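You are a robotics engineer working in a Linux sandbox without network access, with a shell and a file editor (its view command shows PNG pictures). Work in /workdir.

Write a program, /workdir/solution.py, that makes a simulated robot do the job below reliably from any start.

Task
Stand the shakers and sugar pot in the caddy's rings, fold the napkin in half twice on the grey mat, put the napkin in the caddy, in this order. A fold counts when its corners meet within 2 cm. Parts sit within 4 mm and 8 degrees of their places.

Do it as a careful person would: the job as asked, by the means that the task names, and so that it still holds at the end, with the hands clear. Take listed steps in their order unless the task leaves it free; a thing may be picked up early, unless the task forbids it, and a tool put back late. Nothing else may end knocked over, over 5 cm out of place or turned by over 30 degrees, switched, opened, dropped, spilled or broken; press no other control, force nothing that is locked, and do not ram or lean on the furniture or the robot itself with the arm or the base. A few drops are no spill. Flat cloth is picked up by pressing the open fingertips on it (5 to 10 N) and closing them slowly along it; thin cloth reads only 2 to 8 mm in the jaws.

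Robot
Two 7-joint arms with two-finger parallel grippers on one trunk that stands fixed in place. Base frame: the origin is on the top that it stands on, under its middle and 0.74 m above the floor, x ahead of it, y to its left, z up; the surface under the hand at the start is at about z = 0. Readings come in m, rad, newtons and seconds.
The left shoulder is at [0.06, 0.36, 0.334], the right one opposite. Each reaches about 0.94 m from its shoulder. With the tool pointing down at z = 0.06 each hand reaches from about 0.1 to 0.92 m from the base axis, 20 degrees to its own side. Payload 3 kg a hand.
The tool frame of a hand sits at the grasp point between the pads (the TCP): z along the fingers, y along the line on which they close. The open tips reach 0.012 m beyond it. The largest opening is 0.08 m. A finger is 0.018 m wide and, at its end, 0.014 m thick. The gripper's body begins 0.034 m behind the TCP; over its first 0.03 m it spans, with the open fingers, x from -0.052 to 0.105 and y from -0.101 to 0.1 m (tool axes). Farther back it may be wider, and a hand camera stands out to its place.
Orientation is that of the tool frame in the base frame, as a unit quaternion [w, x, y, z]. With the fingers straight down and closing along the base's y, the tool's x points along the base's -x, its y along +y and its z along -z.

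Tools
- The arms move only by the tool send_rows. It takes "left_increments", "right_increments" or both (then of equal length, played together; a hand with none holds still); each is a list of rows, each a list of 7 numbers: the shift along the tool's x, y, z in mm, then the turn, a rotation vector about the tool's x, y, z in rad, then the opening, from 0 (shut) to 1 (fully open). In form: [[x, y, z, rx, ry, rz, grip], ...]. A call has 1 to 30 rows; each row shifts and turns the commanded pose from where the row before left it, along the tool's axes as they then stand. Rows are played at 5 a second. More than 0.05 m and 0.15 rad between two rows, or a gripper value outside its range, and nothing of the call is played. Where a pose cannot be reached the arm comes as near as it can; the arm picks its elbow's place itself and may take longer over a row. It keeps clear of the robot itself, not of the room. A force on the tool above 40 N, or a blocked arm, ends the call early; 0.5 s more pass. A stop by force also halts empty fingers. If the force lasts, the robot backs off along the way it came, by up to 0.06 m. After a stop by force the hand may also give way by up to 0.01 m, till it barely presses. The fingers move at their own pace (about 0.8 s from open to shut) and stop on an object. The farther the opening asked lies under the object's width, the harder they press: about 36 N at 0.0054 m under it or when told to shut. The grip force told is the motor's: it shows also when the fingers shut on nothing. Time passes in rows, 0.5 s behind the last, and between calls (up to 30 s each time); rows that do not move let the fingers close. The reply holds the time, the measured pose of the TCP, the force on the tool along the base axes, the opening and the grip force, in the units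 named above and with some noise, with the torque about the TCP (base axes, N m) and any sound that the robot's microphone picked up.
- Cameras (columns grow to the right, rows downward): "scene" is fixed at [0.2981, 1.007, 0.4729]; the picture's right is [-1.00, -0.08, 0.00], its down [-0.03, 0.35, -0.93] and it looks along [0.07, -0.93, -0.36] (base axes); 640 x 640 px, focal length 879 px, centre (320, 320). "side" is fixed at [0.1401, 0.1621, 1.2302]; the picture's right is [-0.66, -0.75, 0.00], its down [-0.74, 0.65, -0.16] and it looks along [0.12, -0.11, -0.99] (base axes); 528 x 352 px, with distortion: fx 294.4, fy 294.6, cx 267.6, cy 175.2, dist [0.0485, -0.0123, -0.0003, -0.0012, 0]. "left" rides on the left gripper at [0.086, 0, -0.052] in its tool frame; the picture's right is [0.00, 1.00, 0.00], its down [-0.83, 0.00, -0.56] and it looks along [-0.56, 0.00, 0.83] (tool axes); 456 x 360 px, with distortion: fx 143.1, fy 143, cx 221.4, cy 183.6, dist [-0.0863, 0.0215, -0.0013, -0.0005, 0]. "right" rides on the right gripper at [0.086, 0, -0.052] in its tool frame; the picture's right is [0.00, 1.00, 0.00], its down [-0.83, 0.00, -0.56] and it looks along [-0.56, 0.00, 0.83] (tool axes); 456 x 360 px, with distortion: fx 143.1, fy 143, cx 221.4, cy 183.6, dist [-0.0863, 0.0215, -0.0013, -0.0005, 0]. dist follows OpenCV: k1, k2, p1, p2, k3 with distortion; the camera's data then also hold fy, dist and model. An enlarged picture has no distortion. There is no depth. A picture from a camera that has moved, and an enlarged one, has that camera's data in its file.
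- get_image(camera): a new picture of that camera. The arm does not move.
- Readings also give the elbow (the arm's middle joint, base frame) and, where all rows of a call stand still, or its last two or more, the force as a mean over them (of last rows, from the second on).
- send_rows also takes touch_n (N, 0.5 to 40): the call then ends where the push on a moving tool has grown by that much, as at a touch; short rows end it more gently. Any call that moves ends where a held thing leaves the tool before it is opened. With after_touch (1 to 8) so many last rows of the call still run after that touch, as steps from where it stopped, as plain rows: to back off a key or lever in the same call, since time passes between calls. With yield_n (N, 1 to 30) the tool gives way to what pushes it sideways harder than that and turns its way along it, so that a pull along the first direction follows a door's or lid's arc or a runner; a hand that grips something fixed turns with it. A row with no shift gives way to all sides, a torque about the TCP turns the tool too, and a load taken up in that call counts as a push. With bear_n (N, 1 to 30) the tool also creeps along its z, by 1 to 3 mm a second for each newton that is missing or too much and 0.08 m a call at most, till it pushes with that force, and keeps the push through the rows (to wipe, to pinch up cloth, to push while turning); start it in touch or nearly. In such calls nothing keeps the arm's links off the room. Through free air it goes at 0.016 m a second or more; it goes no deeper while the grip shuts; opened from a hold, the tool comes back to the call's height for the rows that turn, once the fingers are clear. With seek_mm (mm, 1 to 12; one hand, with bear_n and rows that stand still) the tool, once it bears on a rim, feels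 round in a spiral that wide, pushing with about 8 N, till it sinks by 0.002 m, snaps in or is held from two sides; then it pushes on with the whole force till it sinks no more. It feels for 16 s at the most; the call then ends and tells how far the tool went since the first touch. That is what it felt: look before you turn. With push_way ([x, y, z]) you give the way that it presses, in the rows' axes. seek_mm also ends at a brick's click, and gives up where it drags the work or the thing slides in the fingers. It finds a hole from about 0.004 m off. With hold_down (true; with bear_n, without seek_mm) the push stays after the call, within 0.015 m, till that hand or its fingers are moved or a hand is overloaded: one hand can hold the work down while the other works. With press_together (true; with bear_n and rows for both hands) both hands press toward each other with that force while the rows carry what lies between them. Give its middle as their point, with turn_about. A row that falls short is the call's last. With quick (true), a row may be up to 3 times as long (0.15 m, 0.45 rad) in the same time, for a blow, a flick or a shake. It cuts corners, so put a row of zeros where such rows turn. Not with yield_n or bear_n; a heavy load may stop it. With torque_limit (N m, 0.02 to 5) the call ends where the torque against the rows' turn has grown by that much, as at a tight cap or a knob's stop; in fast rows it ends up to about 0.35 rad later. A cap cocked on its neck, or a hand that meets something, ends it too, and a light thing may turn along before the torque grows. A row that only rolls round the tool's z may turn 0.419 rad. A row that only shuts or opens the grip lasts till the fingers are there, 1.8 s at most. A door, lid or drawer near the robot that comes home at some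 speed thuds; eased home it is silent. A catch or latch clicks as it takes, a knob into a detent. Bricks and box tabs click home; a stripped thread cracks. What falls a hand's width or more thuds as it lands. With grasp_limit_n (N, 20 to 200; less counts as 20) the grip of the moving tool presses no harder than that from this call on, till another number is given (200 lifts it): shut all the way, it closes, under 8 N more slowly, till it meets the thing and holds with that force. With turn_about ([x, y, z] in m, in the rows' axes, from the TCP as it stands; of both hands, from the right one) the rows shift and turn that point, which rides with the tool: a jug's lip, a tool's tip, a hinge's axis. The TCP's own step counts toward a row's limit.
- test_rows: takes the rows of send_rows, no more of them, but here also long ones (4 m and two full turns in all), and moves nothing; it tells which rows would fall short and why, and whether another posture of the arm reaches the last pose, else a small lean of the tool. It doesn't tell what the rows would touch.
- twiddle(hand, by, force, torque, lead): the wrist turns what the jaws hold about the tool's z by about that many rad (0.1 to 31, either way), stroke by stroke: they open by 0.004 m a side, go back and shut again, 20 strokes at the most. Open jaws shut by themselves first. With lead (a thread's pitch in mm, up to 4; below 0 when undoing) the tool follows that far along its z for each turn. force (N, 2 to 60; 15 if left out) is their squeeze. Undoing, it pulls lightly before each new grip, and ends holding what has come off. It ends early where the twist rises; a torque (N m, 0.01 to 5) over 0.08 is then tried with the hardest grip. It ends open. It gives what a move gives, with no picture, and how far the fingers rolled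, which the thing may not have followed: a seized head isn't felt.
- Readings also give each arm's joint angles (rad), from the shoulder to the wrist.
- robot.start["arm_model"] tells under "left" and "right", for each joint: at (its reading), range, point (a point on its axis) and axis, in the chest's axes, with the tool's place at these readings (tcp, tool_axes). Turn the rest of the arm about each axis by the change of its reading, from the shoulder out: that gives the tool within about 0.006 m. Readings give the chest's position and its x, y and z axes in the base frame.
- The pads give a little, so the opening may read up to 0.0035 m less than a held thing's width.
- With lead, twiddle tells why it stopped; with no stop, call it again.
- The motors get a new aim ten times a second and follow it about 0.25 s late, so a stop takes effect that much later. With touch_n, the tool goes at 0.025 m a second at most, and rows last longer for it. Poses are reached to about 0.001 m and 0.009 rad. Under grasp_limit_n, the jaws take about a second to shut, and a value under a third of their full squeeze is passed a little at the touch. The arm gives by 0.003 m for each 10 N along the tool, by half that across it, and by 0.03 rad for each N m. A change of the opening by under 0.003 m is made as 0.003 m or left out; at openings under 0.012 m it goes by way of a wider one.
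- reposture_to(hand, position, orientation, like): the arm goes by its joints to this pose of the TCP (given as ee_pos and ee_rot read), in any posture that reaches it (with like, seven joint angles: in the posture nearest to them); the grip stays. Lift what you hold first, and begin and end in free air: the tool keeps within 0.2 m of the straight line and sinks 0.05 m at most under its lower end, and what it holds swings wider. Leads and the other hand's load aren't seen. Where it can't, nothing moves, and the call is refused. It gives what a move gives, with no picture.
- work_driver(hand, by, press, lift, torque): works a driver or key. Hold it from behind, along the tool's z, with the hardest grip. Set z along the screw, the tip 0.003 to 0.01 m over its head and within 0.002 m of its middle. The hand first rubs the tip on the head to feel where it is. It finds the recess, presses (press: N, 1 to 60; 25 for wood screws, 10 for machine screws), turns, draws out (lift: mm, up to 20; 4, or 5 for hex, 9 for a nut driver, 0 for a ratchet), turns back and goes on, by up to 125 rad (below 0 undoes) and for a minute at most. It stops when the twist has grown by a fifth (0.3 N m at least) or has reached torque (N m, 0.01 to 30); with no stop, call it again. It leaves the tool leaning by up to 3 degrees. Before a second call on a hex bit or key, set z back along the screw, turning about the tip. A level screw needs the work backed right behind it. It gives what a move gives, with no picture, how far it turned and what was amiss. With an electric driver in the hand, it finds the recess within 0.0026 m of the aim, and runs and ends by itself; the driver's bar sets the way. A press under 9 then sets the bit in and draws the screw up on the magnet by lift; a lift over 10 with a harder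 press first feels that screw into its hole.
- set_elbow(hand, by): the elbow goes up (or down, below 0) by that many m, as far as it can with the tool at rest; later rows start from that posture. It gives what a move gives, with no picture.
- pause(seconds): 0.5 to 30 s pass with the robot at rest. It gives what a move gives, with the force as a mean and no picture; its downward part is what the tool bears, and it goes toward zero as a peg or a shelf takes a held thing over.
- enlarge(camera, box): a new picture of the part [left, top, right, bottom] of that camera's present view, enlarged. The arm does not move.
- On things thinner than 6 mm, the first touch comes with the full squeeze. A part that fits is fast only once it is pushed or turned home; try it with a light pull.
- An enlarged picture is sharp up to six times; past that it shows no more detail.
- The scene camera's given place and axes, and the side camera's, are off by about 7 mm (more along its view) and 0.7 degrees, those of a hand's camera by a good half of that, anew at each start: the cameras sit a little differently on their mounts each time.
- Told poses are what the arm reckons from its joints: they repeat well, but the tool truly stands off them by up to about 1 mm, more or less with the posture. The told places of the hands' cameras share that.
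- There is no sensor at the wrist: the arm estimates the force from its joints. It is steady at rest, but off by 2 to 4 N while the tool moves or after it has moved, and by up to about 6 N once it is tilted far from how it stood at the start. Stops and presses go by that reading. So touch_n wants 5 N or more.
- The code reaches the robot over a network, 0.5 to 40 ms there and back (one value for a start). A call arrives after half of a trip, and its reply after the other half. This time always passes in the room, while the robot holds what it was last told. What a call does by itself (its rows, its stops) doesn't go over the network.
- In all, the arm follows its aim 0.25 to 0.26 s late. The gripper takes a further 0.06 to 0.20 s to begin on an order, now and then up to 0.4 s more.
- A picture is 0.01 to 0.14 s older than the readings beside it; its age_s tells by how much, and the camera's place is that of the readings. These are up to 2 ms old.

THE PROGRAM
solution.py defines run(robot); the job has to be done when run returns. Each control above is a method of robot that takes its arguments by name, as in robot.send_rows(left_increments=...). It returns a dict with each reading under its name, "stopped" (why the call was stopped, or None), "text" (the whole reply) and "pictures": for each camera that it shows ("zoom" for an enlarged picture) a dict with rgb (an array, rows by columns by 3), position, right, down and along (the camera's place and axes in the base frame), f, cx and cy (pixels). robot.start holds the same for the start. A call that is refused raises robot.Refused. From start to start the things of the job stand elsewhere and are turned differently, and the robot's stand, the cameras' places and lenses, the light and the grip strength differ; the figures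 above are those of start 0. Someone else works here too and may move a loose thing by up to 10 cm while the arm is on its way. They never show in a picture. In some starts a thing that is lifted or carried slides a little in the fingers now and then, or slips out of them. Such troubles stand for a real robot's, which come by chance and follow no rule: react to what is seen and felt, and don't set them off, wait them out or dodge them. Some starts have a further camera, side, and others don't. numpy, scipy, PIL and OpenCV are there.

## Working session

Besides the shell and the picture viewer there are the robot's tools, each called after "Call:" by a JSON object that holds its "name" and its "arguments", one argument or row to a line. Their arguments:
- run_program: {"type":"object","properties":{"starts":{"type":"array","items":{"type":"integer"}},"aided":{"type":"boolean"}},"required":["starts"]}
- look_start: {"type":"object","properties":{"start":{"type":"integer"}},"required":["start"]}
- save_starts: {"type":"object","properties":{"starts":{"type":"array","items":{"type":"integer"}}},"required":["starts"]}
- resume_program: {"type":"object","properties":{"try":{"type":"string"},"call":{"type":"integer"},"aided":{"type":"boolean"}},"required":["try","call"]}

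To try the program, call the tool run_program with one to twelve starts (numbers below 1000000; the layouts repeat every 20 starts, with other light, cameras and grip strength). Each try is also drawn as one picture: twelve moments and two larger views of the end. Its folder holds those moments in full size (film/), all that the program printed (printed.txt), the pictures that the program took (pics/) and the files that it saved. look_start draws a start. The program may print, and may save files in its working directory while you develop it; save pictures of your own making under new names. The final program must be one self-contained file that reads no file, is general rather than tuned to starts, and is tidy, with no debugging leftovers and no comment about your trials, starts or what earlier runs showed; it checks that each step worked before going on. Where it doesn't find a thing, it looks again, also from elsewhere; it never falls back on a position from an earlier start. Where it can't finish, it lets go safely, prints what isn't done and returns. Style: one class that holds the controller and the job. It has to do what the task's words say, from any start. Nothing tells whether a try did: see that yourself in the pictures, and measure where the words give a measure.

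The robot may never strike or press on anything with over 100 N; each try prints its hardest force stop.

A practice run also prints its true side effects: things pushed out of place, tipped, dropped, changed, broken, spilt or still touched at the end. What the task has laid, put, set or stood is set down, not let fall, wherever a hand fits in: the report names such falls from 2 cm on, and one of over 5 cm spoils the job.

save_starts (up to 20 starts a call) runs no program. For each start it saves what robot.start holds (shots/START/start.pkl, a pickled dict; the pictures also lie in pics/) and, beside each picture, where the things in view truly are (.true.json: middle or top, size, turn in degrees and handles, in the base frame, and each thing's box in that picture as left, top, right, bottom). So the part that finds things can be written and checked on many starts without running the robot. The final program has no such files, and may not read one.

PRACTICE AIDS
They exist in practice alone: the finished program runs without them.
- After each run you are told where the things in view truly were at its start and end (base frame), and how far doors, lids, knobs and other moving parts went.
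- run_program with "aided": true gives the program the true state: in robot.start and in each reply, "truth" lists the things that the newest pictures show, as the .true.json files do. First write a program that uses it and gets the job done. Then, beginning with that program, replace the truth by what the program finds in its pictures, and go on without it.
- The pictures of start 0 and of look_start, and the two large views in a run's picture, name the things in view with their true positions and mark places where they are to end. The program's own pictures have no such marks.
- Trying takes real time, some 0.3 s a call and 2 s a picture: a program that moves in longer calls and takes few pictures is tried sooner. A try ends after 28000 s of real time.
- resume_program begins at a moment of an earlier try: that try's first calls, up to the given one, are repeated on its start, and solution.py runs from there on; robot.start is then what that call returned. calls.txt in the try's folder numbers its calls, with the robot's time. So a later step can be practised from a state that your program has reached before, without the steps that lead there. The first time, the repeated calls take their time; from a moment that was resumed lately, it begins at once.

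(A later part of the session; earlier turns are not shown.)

```bash
cd /workdir; cat src/45_hand.py src/60_ctrl.py; cat e.py; cat dev.py
```

```text
# ---------------------------------------------------------------- the hand's room

def hand_points(opening):
    """Points on the fingers, body, camera and wrist, in the tool frame."""
    def block(xs, ys, zs):
        return np.stack(np.meshgrid(xs, ys, zs), -1).reshape(-1, 3)

    across = np.linspace(-0.101, 0.101, 15)
    parts = [block((-0.009, 0.009), np.outer((-1, 1), (opening / 2, opening / 2 + thick)).ravel(), z)
             for z, thick in ((0.012, 0.014), (-0.011, 0.02), (-0.034, 0.028))]
    parts += [block((-0.02, 0.0, 0.02), across, -0.034), block((-0.032, 0.032), across, (-0.05, -0.08, -0.11)),
              block(-0.052, (-0.02, 0.02), (-0.05, -0.085)),
              block((0.05, 0.07, 0.088, 0.105), (-0.015, 0.015), (-0.047, -0.066))]
    parts += [circle(np.zeros(2), 0.05, z, 10)[0] for z in (-0.12, -0.17, -0.22, -0.27)]
    return np.concatenate(parts)


def clearance(points, posts, fence):
    """Least distance of some points from upright posts (x, y, radius, bottom, top) and from the plane x = fence."""
    posts = np.asarray(posts, float)[:, None]
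    beside = np.linalg.norm(points[:, :2] - posts[..., :2], axis=2) - posts[..., 2]
    above = np.maximum(points[:, 2] - posts[..., 4], posts[..., 3] - points[:, 2])
    return min(np.maximum(beside, above).min(), fence - points[:, 0].max())


def swept(points, poses):
    """Where points of the tool frame pass on the way through poses (position, rotation)."""
    passed = []
    for (a, first), (b, second) in zip(poses, poses[1:]):
        swing = (first.inv() * second).as_rotvec()
        for part in np.linspace(0, 1, 2 + int(length(b - a) / 0.015 + length(swing) / 0.15)):
            passed.append(a + part * (b - a) + (first * Rotation.from_rotvec(part * swing)).apply(points))
    return np.concatenate(passed)


def backed_off(position, rotation, distance=0.1):
    return position - rotation.apply(distance * UP)


def yaw_of(rotation):
    return heading(rotation.apply([-1.0, 0.0, 0.0]))


class CaddyJob:
    """The controller of the two arms and their cameras, and the steps of the job."""

    def __init__(self, robot):
        self.robot = robot
        self.reading = start = robot.start
        self.opening = {hand: FULL_OPENING for hand in HANDS}
        self.shoulder = {hand: np.add(start["arm_model"][hand]["point"][0], start["chest position"]) for hand in HANDS}
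        self.lens = {hand: (start["pictures"][hand], *self.pose(hand)) for hand in HANDS}
        self.mount = {hand: np.zeros(6) for hand in HANDS}
        self.mat = self.caddy = self.napkin = None
        self.loose, self.held = [], []
        self.filled = set()
        self.folds = 0
        self.tried, self.stretched = [], False

    # ------------------------------------------------------------ moving

    def position(self, hand):
        return np.array(self.reading[hand + "_ee_pos"])

    def rotation(self, hand):
        return Rotation.from_quat(np.roll(self.reading[hand + "_ee_rot"], -1))

    def width(self, hand):
        return self.reading[hand + "_grip_width"]

    def bearing(self, hand, place):
        """The direction in which a place lies from the hand's shoulder."""
        return heading(place[:2] - self.shoulder[hand][:2])

    def wrist_turn(self, hand, place, yaw):
        """How far the wrist is turned from the middle of its range with the hand's back facing yaw."""
        return wrap(yaw - self.bearing(hand, place) - WRIST_MIDDLE[hand])

    def reaches(self, hand, position, rotation):
        """A quick estimate of whether the arm can take a pose."""
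        wrist = backed_off(position, rotation, 0.207) - self.shoulder[hand]
        turn = self.wrist_turn(hand, position, yaw_of(rotation))
        return length(wrist) < 0.79 and length(wrist[:2]) > 0.33 and abs(turn) < WRIST_RANGE

    def rows_for(self, paths, step, turn):
        """Rows that take hands together through waypoints (position, rotation, opening), and where each row ends.

        None keeps a part of a waypoint as it was.
        """
        now = {hand: (*self.pose(hand), self.opening[hand]) for hand in paths}
        rows, places = ({hand: [] for hand in paths} for _ in range(2))
        for leg in zip(*paths.values()):
            goal = {hand: [old if new is None else new for old, new in zip(now[hand], (*point, None, None))]
                    for hand, point in zip(paths, leg)}
            shift = {hand: goal[hand][0] - now[hand][0] for hand in paths}
            swing = {hand: (now[hand][1].inv() * goal[hand][1]).as_rotvec() for hand in paths}
            count = int(np.ceil(max(max(length(shift[hand]) / step, length(swing[hand]) / turn, 1) for hand in paths)))
            for hand in paths:
                for k, opening in enumerate(np.linspace(now[hand][2], goal[hand][2], count + 1)[1:]):
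                    rotation = now[hand][1] * Rotation.from_rotvec(swing[hand] * k / count)
                    rows[hand].append([*rotation.inv().apply(shift[hand]) * 1000 / count, *swing[hand] / count,
                                       np.clip(opening / FULL_OPENING, 0, 1)])
                    places[hand].append(now[hand][0] + shift[hand] * (k + 1) / count)
            now = goal
        return {hand: np.array(rows[hand]) for hand in paths}, places

    def move(self, paths, step=0.045, turn=0.14, **options):
        """Play waypoints. Returns whether an asked-for touch ended the move; any other stop is an error."""
        rows, places = self.rows_for(paths, step, turn)
        for first in range(0, len(next(iter(rows.values()))), 30):
            part = {hand: rows[hand][first:first + 30] for hand in paths}
            self.reading = self.robot.send_rows(**{hand + "_increments": part[hand].tolist() for hand in paths},
                                                **options)
            self.opening.update({hand: part[hand][-1, 6] * FULL_OPENING for hand in paths})
            stopped = self.reading["stopped"]
            if stopped and "as was asked" in stopped:
                return True
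            if stopped:
                raise RuntimeError(stopped)
            if any(length(self.position(hand) - places[hand][first:first + 30][-1]) > 0.012 for hand in paths):
                raise RuntimeError("an arm fell short of its aim")
        return False

    def route(self, hand, start, end, height):
        """Poses from one to another: up to a height, across with the wrist turning inside its range, and down."""
        shoulder = self.shoulder[hand]
        first, last = (at(position, max(position[2], height)) for position, _ in (start, end))
        yaws = [self.bearing(hand, position) + WRIST_MIDDLE[hand] + self.wrist_turn(hand, position, yaw_of(rotation))
                for position, rotation in (start, end)]
        leans = [Rotation.from_euler("z", -yaw) * rotation for yaw, (_, rotation) in zip(yaws, (start, end))]
        halfway = Rotation.from_euler("z", np.mean(yaws)) * Rotation.concatenate(leans).mean()
        middle = (first + last) / 2 - shoulder
        middle[:2] *= max(1.0, min(0.42, *(length((p - shoulder)[:2]) for p in (first, last))) / length(middle[:2]))
        return [(first, start[1]), (shoulder + middle, halfway), (last, end[1]), end]

    def pose(self, hand):
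        return self.position(hand), self.rotation(hand)

    def travel(self, hand, position, rotation, opening=None, height=CLEAR_HEIGHT, step=0.045):
        up, across, *down = self.route(hand, self.pose(hand), (position, rotation), height)
        self.move({hand: [up, (*across, opening), *down]}, step)

    def lower(self, hand, height, force=6):
        """Go straight down toward a height until the tool or its load touches; whether it did."""
        return self.move({hand: [(at(self.position(hand), height),)]}, touch_n=force)

    def feasible(self, paths):
        rows, _ = self.rows_for(paths, 0.2, 0.6)
        reply = self.robot.test_rows(**{hand + "_increments": rows[hand].tolist() for hand in paths})
        return "fall short" not in reply["text"]

    def set_opening(self, openings, **options):
        self.move({hand: [(None, None, opening)] * 3 for hand, opening in openings.items()}, **options)

    def attempt(self, action, *arguments, **options):
        """Run a step; whether it went through without trouble."""
        try:
            action(*arguments, **options)
        except (RuntimeError, self.robot.Refused) as trouble:
            print(f"Trouble: {trouble}")
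            return False
        return True

    def settle_at(self, hand, position, rotation, opening):
        """Go to a pose in free air and see to it that the elbow stands upright there."""
        there = (length(self.position(hand) - position) < 0.02
                 or self.attempt(self.travel, hand, position, rotation, opening))
        if not there or np.abs(self.reading[hand + "_joint angles"])[[2, 4]].max() > 0.3:
            turn = self.wrist_turn(hand, position, yaw_of(rotation)) + WRIST_MIDDLE[hand]
            mirror = -1.0 if hand == "left" else 1.0
            self.reading = self.robot.reposture_to(
                hand=hand, position=position.tolist(), orientation=np.roll(rotation.as_quat(), 1).tolist(),
                like=[mirror * self.bearing(hand, position), 0.0, 0.0, 2.4, 0.0, 0.9, -mirror * turn])

    def park(self, hand):
        """Take a hand out of the other's way."""
        outward = 0.6 if hand == "left" else -0.6
        self.settle_at(hand, at(self.shoulder[hand][:2] + 0.38 * direction(outward), 0.3), pointing_down(outward),
                       FULL_OPENING)

    def park_both(self):
        for hand in sorted(HANDS, key=lambda hand: self.position(hand)[1] * (1 if hand == "right" else -1)):
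            self.attempt(self.park, hand)

    # ------------------------------------------------------------ looking

    def look(self, hand, centre, half, top=0.0):
        """An enlarged view, by a hand's camera, of the box round a place on the table."""
        picture, position, rotation = self.lens[hand]
        points = np.array([at(centre[:2] + half * np.array([x, y]), z)
                           for x in (-1, 0, 1) for y in (-1, 0, 1) for z in (0.0, top)])
        as_at_start = position + (rotation * self.rotation(hand).inv()).apply(points - self.position(hand))
        lens = make_view(picture)
        rays = np.clip((project(lens, as_at_start) - lens["centre"]) / lens["f"], -2, 2)
        square = (rays ** 2).sum(1, keepdims=True)
        pixels = lens["centre"] + lens["f"] * rays * (1 + picture["dist"][0] * square + picture["dist"][1] * square ** 2)
        size = np.array(picture["rgb"].shape[1::-1])
        low = np.clip(pixels.min(0), 0, size - 40)
        box = np.r_[low, np.clip(pixels.max(0), low + 40, size)]
        zoom = self.robot.enlarge(camera=hand, box=box.astype(int).tolist())["pictures"]["zoom"]
        return make_view(zoom, self.mount[hand])

    def look_from_above(self, hand, centre, half, shift=(0.05, 0.0), yaw=0.0, pitch=0.3, top=0.0):
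        self.travel(hand, at(centre[:2] + np.array(shift), 0.33), pointing_down(yaw, pitch), FULL_OPENING)
        return self.look(hand, centre, half, top)

    def find_workplace(self):
        """Find the mat, and learn from its edges how the hands' cameras sit on their mounts."""
        self.park("left")
        for centre in ((0.4, -0.25), (0.4, -0.05), (0.4, -0.45), (0.35, 0.1)):
            mat = find_mat(self.look_from_above("right", np.array(centre), 0.45))
            if mat is not None:
                break
        else:
            raise RuntimeError("the mat wasn't found")
        pictures = []
        for hand, shift, yaw, pitch in (("right", (0.1, -0.11), 0.0, 0.45), ("right", (0.1, 0.13), 0.0, 0.35),
                                        ("right", (0.05, 0.08), np.pi / 2, 0.45), ("left", (0.02, 0.23), 0.0, 0.3),
                                        ("left", (0.02, 0.13), -np.pi / 2, 0.3)):
            if hand == "left":
                self.park("right")
            view = self.look_from_above(hand, mat, mat[3:] / 2 + 0.05, shift, yaw, pitch)
            pictures.append((hand, view["picture"]))
        self.mat, self.mount, share = fit_mounts(pictures, mat)
        if share < 0.4:
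            raise RuntimeError("the mat's edges weren't seen clearly")
        self.park("left")
def tr(self, flap, shift, turn):
    c = quadrangle(self.last); along = unit(c[2] - c[3])
    def grip(frame):
        inward = direction(frame[2] - np.pi / 2 + turn)
        return Grip(in_frame(frame, (shift, 0)) + flap / np.cos(turn) * inward, inward, left_of(inward), pointing_down(frame[2] + turn), flap, .08, min(.08, flap / np.cos(turn) + RUN_UP))
    g = grip(np.r_[(c[2] + c[3]) / 2, heading(along)])
    self.park("right"); self.hover({"left": g})
    g = self.pinch({"left": g}, 4)["left"]; trueK(self, "held")
    end = grip(np.r_[in_frame(self.caddy, (-.006, .098)), self.caddy[2]])
    def st(back, z): return waypoint(end._replace(place=end.place - back * left_of(direction(self.caddy[2]))), 0, z)
    self.move({"left": [waypoint(g, -.01, .025), (at((g.place + st(.238, 0)[0][:2]) / 2, TRAIL), )] + [st(*s) for s in ((.238, TRAIL), (.128, TRAIL), (.068, .04), (.003, .025), (0, .012), (0, CADDY_FLOOR + .004))]}, .012)
    self.held, self.napkin = [], self.caddy[:2]
    wide = flap + .005
    self.attempt(self.carry, {"left": end}, [(-part * wide / 2, CADDY_FLOOR + 4 * SQUASHED - .002, part * wide) for part in (0, *np.linspace(0, 1, 12), 1)])
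    self.move({"left": [(self.position("left") + z * UP,) for z in (0.01, 0.03, 0.1)]}, 0.02)
    close_look(self)
    self.last = self.see_napkin()
def close_look(self):
    self.travel("left", at(in_frame(self.caddy, (-.03, -.03)), .12), pointing_down(self.caddy[2]), .08, .1)
    self.look("left", in_frame(self.caddy, (-.04, -.02)), .08); trueK(self, "close", False)
def until(job, folds):
    for _ in range(8):
        job.last = o = job.see_napkin()
        if job.folds == folds: keep(job); return
        if job.folds: is_folded(o, 1); job.fold_again(quadrangle(o))
        else: job.fold_once(o)
V = [(.047, .015, 0), (.047, .03, 0), (.045, .035, -.35)]
STARTS = [0, 2, 3, 4, 5, 6, 7, 8, 9, 10, 11, 13]
@guarded
def run(robot):
    job = begin(robot); v = V[STARTS.index(layout(job)) % len(V)]; print("VAR", v)
    skip_things(job); until(job, 2); is_folded(job.last, 2)
    tr(job, *v); keep(job); job.smooth_in_caddy(quadrangle(job.last)); close_look(job); job.see_napkin()


# ================= dev harness
import pickle, time, builtins, traceback, sys
np.set_printoptions(precision=4, suppress=True, linewidth=220)
_LOG = None
_R = None
def print(*a):
    global _LOG
    if _LOG is None: _LOG = open('log.txt', 'w')
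    builtins.print('[%d %.0fs]' % (_R.n, _R.t), *a, file=_LOG, flush=True)
def say(*a): builtins.print(*a)
class Proxy:
    def __init__(s, robot):
        global _R
        _R = s; s.r = robot; s.start = robot.start; s.Refused = robot.Refused; s.n = 0; s.t = 0; s.truth = robot.start.get('truth'); s.job = None
    def __getattr__(s, name):
        f = getattr(s.r, name)
        def call(**k):
            r = f(**k); s.n += 1; s.t = r.get('t', s.t)
            if r.get('truth'): s.truth = r['truth']
            if r.get('stopped') and 'limit' in r['stopped']: print('STOP', [(np.round(r[h+'_ft_force']).tolist(), np.round(r[h+'_ee_pos'],3).tolist(), r[h+'_grip_width'], np.round(r[h+'_joint angles'],2).tolist()) for h in HANDS if h in r['stopped']])
            if name != 'test_rows':
                extra = [l for l in r['text'].split('\n') if l and not l.startswith(('left_', 'right_', 'chest', 't:', 'left joints', 'right joints', 'stops so far', 'zoom', 'picture'))]
                if extra and name not in ('enlarge', 'get_image'): print('   >>', sys._getframe(2).f_code.co_name, ' | '.join(extra)[:230])
            elif 'fall short' in r['text']: print('   test', r['text'][:110])
            for cam, p in r.get('pictures', {}).items():
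                j = s.job
                pickle.dump({**p, 'truth': r.get('truth'), 'hand': k.get('camera'), 'mount': j.mount.get(k.get('camera'), np.zeros(6)), 'mat': j.mat, 'caddy': j.caddy,
                             'poses': {h: (j.position(h), j.rotation(h).as_matrix(), j.width(h)) for h in HANDS}}, open('p%03d.pkl' % s.n, 'wb'))
                print('   pic', k.get('camera'), sys._getframe(2).f_code.co_name, sys._getframe(1).f_code.co_name)
            return r
        return call
def begin(robot, state=None):
    """state: folder of an earlier try, when resuming"""
    P = Proxy(robot)
    if state:
        st = pickle.load(open(state + '/state.pkl', 'rb')); P.start = pickle.load(open(state + '/start.pkl', 'rb'))
    job = CaddyJob(P); P.job = job
    if state:
        job.__dict__.update(st); job.reading = P.pause(seconds=0.5)
        job.opening = {h: (job.width(h) if job.width(h) > 0.008 else 0.0) for h in HANDS}
    pickle.dump({k: v for k, v in P.start.items()}, open('start.pkl', 'wb'))
    return job
def keep(job):
    pickle.dump({k: v for k, v in job.__dict__.items() if k not in ('robot', 'reading', 'opening', 'lens')}, open('state.pkl', 'wb')); print('KEEP')
def guarded(f):
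    def run(robot):
        try: f(robot)
        except Exception:
            print(traceback.format_exc()); say('EXC', traceback.format_exc().strip().split('\n')[-1][:110])
    return run
def trueK(job, tag, look=True):
    T = _R.r.get_image(camera='side' if 'side' in _R.start['pictures'] else 'scene').get('truth') if look else _R.truth
    if look: _R.n += 1
    for t in T or []:
        if t['name'] == 'napkin':
            K = np.array(t['own_corners']); g = [round(length(K[i] - K[j]) * 1000) for i, j in ((0,1),(2,3),(0,3),(1,2),(0,2),(1,3))]
            print('K', tag, (K * 1000).round().astype(int).tolist(), 'open', t['lies_open'], 'top', t['top_z'], 'gaps', g); return K
def skip_things(job):
    job.find_workplace(); job.locate_caddy(); job.filled = {0, 1, 2}
def snap(job, point, half, cam='scene'):
    v = make_view(_R.start['pictures'][cam]); c = project(v, np.array(point, float)); r = v['f'] * half / length(point - v['eye'])
    size = np.array(v['rgb'].shape[1::-1]); box = np.r_[np.clip(c - r, 0, size - 20), np.clip(c + r, 20, size)]
    job.robot.enlarge(camera=cam, box=box.astype(int).tolist())
def between(job): return (job.position('left') + job.position('right')) / 2
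def variant(first):
    import os
    return max(int(d[:3]) for d in os.listdir('/workdir/runs') if d[:3].isdigit() and os.path.exists('/workdir/runs/' + d + '/calls.txt')) + 1 - first
def layout(job):
    import json
    T = [t['centre'][:2] for t in _R.start['truth'] if t['name'] in ('shaker', 'sugar pot')]
    def d(k):
        S = [t['centre'][:2] for f in ('scene', 'left', 'right') for t in json.load(open('/workdir/shots/%d/pics/000_%s.true.json' % (k, f)))['things'] if t['name'] in ('shaker', 'sugar pot')]
        return sum(min(length(np.subtract(a, b)) for b in S) for a in T)
    return min(range(20), key=d)
def both(job, tag, grips):
    for hand in grips: job.look(hand, job.position(hand)[:2], 0.06, 0.02)
    trueK(job, tag, False); print('tcp', [job.position(h).tolist() for h in HANDS])
```

```bash
cd /workdir; sed -n 200,232p src/80_napkin.py; cat mk.sh mkfinal.sh; cat st.py
```

```text
        beside = self.napkin[1] > self.on_mat(0.0, 0.0)[1]
        goals = [self.on_mat(0.535 - self.mat[0], 0.4), self.on_mat(-0.04, 0.42), self.on_mat(0.1, 0.1), self.on_mat(-0.08, 0.08)]
        goal = max(goals, key=lambda place: length(place - self.napkin))
        for corner in sorted(corners, key=lambda c: c.inward @ unit(goal - c.point) - c.merit - self.novelty(c.point)):
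            for hand, way in ((hand, way) for hand in HANDS[::-1] for way in ((-1,) if beside else (-1, 1))):
                grip = self.edge_grip(hand, corner, way, (1, -1), margin=SLIDE_MARGIN)
                if grip and self.reaches(hand, at(goal, 0.02), grip.rotation):
                    self.tried.append(corner.point)
                    self.park(OTHER[hand])
                    self.hover({hand: grip})
                    self.bend_wrist(hand)
                    grip = shifted(grip, -0.015)
                    self.carry({hand: grip}, [(0.0, z) for z in (0.06, 0.06, 0.04, 0.02, 0.008, 0.003, 0.0005, 0.0005)], 0.045)
                    way = [grip.place + (goal - grip.place) * [part ** 2, part] for part in np.linspace(0.2, 1, 5)]
                    self.move({hand: [waypoint(grip._replace(place=place), 0.0, 0.0005) for place in way]}, 0.02)
                    self.napkin, self.tried = goal - 0.2 * unit(goal - grip.place), []
                    self.lift_hands([hand])
                    return
        raise RuntimeError("no corner of the napkin can be reached")

    def corner_pair(self, corners, rim, flat):
        """The two corners likeliest to be neighbours, and grips for both hands at them; None if there are none."""
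        pairs = []
        for first in corners:
            for second in corners:
                span = length(second.point - first.point)
                way = 1 if (second.index - first.index) % rim < rim / 2 else -1
                if 0.21 < span < NAPKIN + 0.035 and unit(second.point - first.point) @ unit([1.0, -1.0]) > -0.35:
                    margin = FOLD_MARGIN if flat else MARGIN
                    apart = np.interp(span - 2 * margin, (0.194, 0.254), (0.2, 0.0))
                    grips = {"left": self.edge_grip("left", first, way, (1,), (-apart, 0.0, 0.25), margin),
                             "right": self.edge_grip("right", second, -way, (-1,), (apart, 0.25, -0.2), margin)}
                    merit = sum(corner.merit + self.novelty(corner.point) * (not flat) for corner in (first, second))
cd /workdir; cat src/[0-8]*.py dev.py e.py > solution.py; python3 -c "import ast;ast.parse(open('solution.py').read())"; python3 -m pyflakes solution.py 2>/dev/null | grep -v "imported but\|redefinition" | head
cd /workdir; cat src/[0-9]*.py | grep -v '#D$' > final.py; cp final.py solution.py; python3 -m pyflakes solution.py; wc -l solution.py; awk 'length>120{print FILENAME": "FNR}' solution.py
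# st.py run: one line per start: pinch 1 (corner-tcp L,R) | fold 1 (B-A, C-D) | pinch 2 | fold 2 (B,C,D - A) | tray
import sys,glob,re,ast,numpy as np
f=lambda v:'(%d %d %d)'%tuple(np.round(v))
for d in sorted(glob.glob(f'/workdir/runs/{sys.argv[1]}'+'*'),key=lambda d:(d[:17],int(d.split('start')[1]))):
    L=open(d+'/log.txt').read().split('\n'); E=[]; s=d[23:]; tcp=None
    for l in L:
        m=re.search(r'K (\w+) (\[\[.*\]\])',l)
        if m: E.append((m.group(1),np.array(ast.literal_eval(m.group(2))),tcp))
        if '] tcp ' in l: tcp=np.array(ast.literal_eval(l.split('tcp ')[1]))*1000
        if '] VAR' in l: s+=' '+re.sub(r'0\.0|[(), ]+',' ',l.split('VAR')[1]).replace('  ',' ').strip()+':'
    tags=[e[0] for e in E]; s+=' n%d'%tags.count('seen0')
    if 'seen1' in tags:
        i=len(tags)-1-tags[::-1].index('seen1'); h=max(j for j in range(i) if tags[j]=='held'); K,T=E[h][1:]
        B=np.argmin(np.linalg.norm(K-T[0],axis=1)); C=np.argmin(np.linalg.norm(K-T[1],axis=1)); A,D=sorted(set(range(4))-{B,C},key=lambda j:E[i][1][j,0])[:2]
        if '-p' in sys.argv: s+=' p'+f(K[B]-T[0])+f(K[C]-T[1])
        K=E[i][1]; s+=' F1'+f(K[B]-K[A])+f(K[C]-K[D])
        for t,K,T in E[i+1:]:
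            sp=np.linalg.norm(K[:,None]-K,axis=2).max()
            if t=='held' and '-p' in sys.argv and sp>200: s+=' p'+f(K[C]-T[1])+f(K[D]-T[1])
            if t=='seen2': s+=' |'+''.join(f(K[j]-K[A]) for j in (B,C,D))+' %d'%sp
    tr=[l.split('Trouble:')[1][:60] for l in L if 'Trouble' in l]
    print(s,*(['T%d'%len(tr),tr[-1]] if tr else []))
```

```bash
cd /workdir; cat s11.py; python3 s11.py 122; python3 st.py 122
```

```text
# s11.py runs: motion of A,B,C,D during the 4-layer pinch, then offsets in the tray
import sys,glob,re,ast,numpy as np
f=lambda K:''.join('(%d %d)'%tuple(k[:2]) for k in K)
for d in sorted(sum([glob.glob(f'/workdir/runs/{a}*') for a in sys.argv[1:]],[])):
    s=d[14:17]+d[23:]; o=None
    for l in open(d+'/log.txt'):
        m=re.search(r'K ([\w-]+) (\[\[.*\]\])',l)
        if '] VAR' in l: s+=l.split('VAR')[1].rstrip().replace('0.0','.0').replace(' ','')
        if o is not None and 'press' in l: s+=' F'+'/'.join('%d'%float(x) for x in re.findall(r'\), (-?[\d.]+),',l))
        if o is not None and 'w pinch' in l: s+=' w'+'/'.join('%d'%(1e4*x) for x in ast.literal_eval(l.split('pinch ')[1]))
        if o is not None and 'Trouble' in l: s+=' T'
        if m:
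            K=np.array(ast.literal_eval(m.group(2))); t=m.group(1); sp=np.linalg.norm(K[:,None]-K,axis=2).max()
            if t=='seen2' and o is None: o=K; s+=' [%d]'%sp
            elif o is not None and t=='held': s+=' '+f(K-o)
            elif t=='seen2': last=K; s+=' %d'%sp
    if o is not None: print(s,f(last[1:]-last[0]) if 'last' in dir() else '')
1220(.047,.015,0) [17] F8 w32 (8 -8)(8 -8)(9 -9)(11 -11) 22 (2 8)(-8 -6)(14 -4)
12210(.047,.015,0) [16] F10 w33 (3 -8)(3 -8)(4 -9)(5 -9) 23 18 (1 8)(-14 -2)(-8 7)
12211(.047,.03,0) [10] F7 w36 (-1 0)(-2 0)(-2 0)(3 -1) 14 28 (-13 16)(-26 9)(-25 14)
1222(.047,.03,0) [14] F6 w23 (-2 -1)(-2 0)(-2 0)(0 -1) 81 81 (1 0)(-67 22)(-64 30)
1223(.045,.035,-0.35) [19] F9 w32 (-8 -1)(-7 -1)(-7 0)(1 -2) 21 20 (-1 9)(-19 0)(-12 4)
1224(.047,.015,0) [20] F8 w31 (1 -8)(1 -8)(0 -8)(3 -8) 26 24 (0 18)(-19 6)(-18 16)
1225(.047,.03,0) [14] F10 w40 (-4 0)(-3 0)(-3 -1)(0 -3) 18 13 (1 9)(-10 1)(0 7)
1226(.045,.035,-0.35) [18] F7 w31 (-10 7)(-10 6)(-11 7)(-8 4) 20 15 (1 11)(-7 0)(2 5)
1227(.047,.015,0) [18] F11 w44 (-2 -2)(-1 -2)(1 -1)(1 0) 20 (0 11)(-6 16)(4 19)
1228(.047,.03,0) [18] F8 w33 (0 -7)(0 -7)(0 -8)(4 -8) 22 (-2 10)(-14 9)(-2 22)
1229(.045,.035,-0.35) [20] F9 w39 (-11 4)(-10 4)(-12 5)(-11 2) 21 21 (0 13)(-20 6)(-4 3)
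0 47 15 0: n4 F1(4 3 -2)(0 -9 6) |(3 6 1)(-7 -5 6)(9 -1 11) 17 |(2 8 0)(-8 -6 0)(14 -4 2) 22
2 47 3 0: n4 F1(4 3 1)(1 -8 7) |(3 3 1)(-10 -3 1)(0 4 8) 14 |(0 0 -4)(-65 27 -42)(-61 36 -27) 81 |(1 0 -2)(-67 22 -41)(-64 30 -38) 81
3 45 35 -0.35: n4 F1(2 3 0)(0 -11 8) |(0 6 1)(-16 -5 4)(-4 1 12) 19 |(0 9 1)(-18 -1 3)(3 0 4) 21 |(-1 9 0)(-19 0 0)(-12 4 4) 20
4 47 15 0: n4 F1(4 2 1)(1 -8 7) |(3 4 1)(-13 -7 3)(5 0 11) 20 |(0 17 0)(-18 5 0)(5 13 11) 26 |(0 18 0)(-19 6 0)(-18 16 3) 24
5 47 3 0: n4 F1(3 5 -1)(-2 -12 5) |(2 7 1)(-6 -1 7)(5 7 11) 14 |(1 9 1)(-8 0 4)(9 5 9) 18 |(1 9 1)(-10 1 4)(0 7 10) 13
6 45 35 -0.35: n4 F1(3 3 0)(1 -9 7) |(2 6 1)(-5 -5 2)(8 3 13) 18 |(1 10 0)(-8 0 0)(9 3 11) 20 |(1 11 0)(-7 0 0)(2 5 12) 15
7 47 15 0: n4 F1(2 6 -2)(-2 -5 8) |(1 8 1)(-5 7 7)(6 8 16) 18 |(0 11 -6)(-6 16 -1)(4 19 6) 20
8 47 3 0: n4 F1(2 3 -1)(0 -7 7) |(2 5 1)(-6 -2 1)(6 6 13) 18 |(-2 10 -3)(-14 9 0)(-2 22 6) 22
9 45 35 -0.35: n4 F1(3 3 -2)(-1 -7 7) |(2 5 1)(-14 -6 6)(6 -5 11) 20 |(0 13 1)(-19 4 3)(1 -2 3) 21 |(0 13 1)(-20 6 4)(-4 3 4) 21
10 47 15 0: n4 F1(2 4 -1)(-2 -12 8) |(1 6 1)(-12 -4 1)(4 0 3) 16 |(3 8 1)(-11 -3 1)(11 3 4) 23 |(1 8 1)(-14 -2 0)(-8 7 5) 18
11 47 3 0: n4 F1(4 3 -2)(0 -7 5) |(3 6 1)(-3 -1 6)(5 3 4) 10 |(1 12 -1)(-6 5 5)(8 9 4) 14 |(-13 16 -2)(-26 9 -2)(-25 14 0) 28
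13 45 35 -0.35: n9
```

```bash
cd /workdir; grep -a "open \|K seen0\|Trouble" runs/122_start13/log.txt | cut -c1-260 | head -14; cat ov.py | head -30; ls runs | grep -E "start(13|113|133)$" | tail -5
```

```text
[21 37s] K seen0 [[169, 137, 1], [140, -19, 1], [301, -28, 1], [303, 155, 1]] open 0.3 top 0.043 gaps [159, 183, 135, 161, 211, 238]
[21 37s] open 0.29 False [([142, -17], np.float64(0.58)), ([204, -47], np.float64(0.21)), ([331, -21], np.float64(0.59)), ([324, 93], np.float64(0.2)), ([302, 152], np.float64(0.81)), ([117, 134], np.float64(0.83))]
[28 52s] K seen0 [[242, -167, 3], [270, -495, 1], [531, -486, 1], [513, -174, 1]] open 0.82 top 0.033 gaps [329, 313, 271, 261, 430, 403]
[28 52s] open 0.8 False [([270, -493], np.float64(0.82)), ([567, -476], np.float64(0.77)), ([512, -176], np.float64(0.66)), ([240, -166], np.float64(0.61))]
[36 69s] K seen0 [[223, -145, 1], [269, -483, 1], [524, -450, 1], [549, -135, 1]] open 0.89 top 0.024 gaps [341, 316, 326, 257, 429, 447]
[36 69s] open 0.87 False [([269, -481], np.float64(0.86)), ([565, -443], np.float64(0.67)), ([548, -137], np.float64(0.68)), ([223, -145], np.float64(0.75))]
[46 90s] K laid [[269, -350, 5], [278, -89, 1], [614, -77, 1], [613, -349, 4]] open 0.85 top 0.018 gaps [261, 272, 344, 336, 440, 424]
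[52 105s] K seen0 [[276, -410, 14], [278, -89, 1], [614, -78, 1], [610, -390, 14]] open 0.96 top 0.015 gaps [321, 312, 335, 336, 474, 448]
[52 105s] open 0.95 False [([275, -412], np.float64(0.65)), ([608, -392], np.float64(0.94)), ([612, -78], np.float64(0.85)), ([277, -89], np.float64(0.8))]
[62 126s] K laid [[257, -95, 1], [269, -350, 5], [610, -351, 4], [596, -97, 2]] open 0.82 top 0.018 gaps [255, 254, 339, 341, 436, 413]
[68 141s] K seen0 [[258, -95, 1], [273, -404, 14], [603, -350, 3], [597, -99, 2]] open 0.89 top 0.018 gaps [310, 251, 339, 335, 429, 445]
[68 141s] open 0.88 False [([270, -408], np.float64(0.94)), ([607, -380], np.float64(0.64)), ([601, -102], np.float64(0.83)), ([258, -97], np.float64(0.47))]
[78 161s] K laid [[269, -349, 2], [301, -98, 1], [639, -117, 1], [604, -348, 7]] open 0.82 top 0.02 gaps [253, 234, 335, 339, 437, 393]
[84 176s] K seen0 [[273, -353, 1], [305, -100, 1], [643, -125, 1], [602, -359, 2]] open 0.86 top 0.016 gaps [255, 238, 329, 339, 435, 394]
from lib import *
import re
# ov.py cols cell tag[:k[:back]],.. runs : top-down views with contrast, grid every 50 mm
cols,cell=int(sys.argv[1]),float(sys.argv[2]); ims=[]
for run in sorted(sum([glob.glob('/workdir/runs/'+a) for a in sys.argv[4:]],[]),key=lambda d:(d[:17],int(d.split('start')[1]))):
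    run=run.split('/')[-1]; L=open(f'/workdir/runs/{run}/log.txt').read().split('\n')
    for spec in sys.argv[3].split(','):
        tag,k,back=(spec.split(':')+['-1','1'][len(spec.split(':'))-1:])
        idx=[i for i,l in enumerate(L) if 'K '+tag in l]
        if not idx: continue
        n=[int(re.match(r'\[(\d+)',l).group(1)) for l in L[:idx[int(k)]] if '   pic ' in l][-int(back)]
        v=P(run,n); m=cloth_mask(v); o=outline_of(v,m,0.004); lo,hi=o.min(0)-0.012,o.max(0)+0.012
        im=np.float32(top(v,lo,hi,cell,0.004)); g=np.log(im.mean(2)+5); M=np.float32(sample(np.float32(m),project(v,at(floor_grid(lo,hi,cell),0.004)))>.5)
        bl=cv2.GaussianBlur(g*M,(0,0),.012/cell)/(cv2.GaussianBlur(M,(0,0),.012/cell)+1e-6); im=np.uint8(np.clip(140+600*(g-bl),0,255)*M); im=np.dstack([im]*3)
        px=lambda p:(int(round((p[1]-lo[1])/cell)),int(round((p[0]-lo[0])/cell)))
        for t in v['picture'].get('truth') or []:
            if t['name']=='napkin':
                for j,p in enumerate(on_plane(v,project(v,np.array(t['own_corners'])),0.004)): cv2.circle(im,px(p),3,[(255,0,255),(255,0,0),(0,0,255),(0,200,0)][j],-1)
        for y in np.arange(-.6,.3,.05):
            for x in np.arange(.1,.7,.05): cv2.circle(im,px((x,y)),1,(0,255,255),-1)
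        cv2.putText(im,run[9:]+':%d'%n,(3,12),0,.45,(255,255,0)); ims.append(im)
save(ims,cols)
089_start13
111_start113
119_start13
121_start133
122_start13
```

```bash
cd /workdir; python3 ov.py 3 0.001 seen0:2,seen0:3,seen0:4 122_start13 121_start133; grep -a "open \|K seen0\|Trouble" runs/121_start133/log.txt | cut -c1-230 | sed 's/np.float64//g' | sed -n 5,10p; grep -a "K seen0" runs/122_start0/log.txt
```

```text
[85 154s] K seen0 [[218, -143, 1], [265, -481, 1], [519, -447, 1], [542, -130, 2]] open 0.89 top 0.02 gaps [341, 318, 324, 256, 428, 447]
[85 154s] open 0.88 False [([266, -481], (0.79)), ([559, -445], (0.9)), ([543, -133], (0.77)), ([219, -144], (0.77))]
[94 175s] K laid [[265, -350, 5], [278, -88, 1], [614, -80, 1], [611, -351, 4]] open 0.84 top 0.018 gaps [262, 271, 346, 336, 441, 424]
[100 190s] K seen0 [[277, -418, 13], [276, -91, 1], [613, -79, 1], [614, -392, 13]] open 0.95 top 0.014 gaps [327, 313, 338, 337, 477, 453]
[100 190s] open 0.95 True [([277, -420], (0.73)), ([614, -395], (0.84)), ([612, -80], (0.78)), ([277, -92], (0.92))]
[100 190s] Trouble: no corner of the napkin can be reached
[21 36s] K seen0 [[219, 187, 1], [190, 31, 1], [351, 22, 1], [353, 205, 1]] open 0.3 top 0.043 gaps [159, 183, 135, 161, 211, 238]
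[28 50s] K seen0 [[259, -100, 5], [268, -424, 1], [529, -434, 1], [530, -122, 1]] open 0.81 top 0.031 gaps [324, 312, 272, 261, 430, 400]
[36 67s] K seen0 [[240, -77, 2], [269, -417, 1], [525, -399, 1], [568, -87, 1]] open 0.89 top 0.025 gaps [341, 315, 328, 257, 430, 445]
[52 105s] K seen0 [[272, -372, 13], [286, -43, 1], [619, -42, 1], [610, -370, 13]] open 0.97 top 0.013 gaps [330, 328, 338, 333, 479, 460]
```

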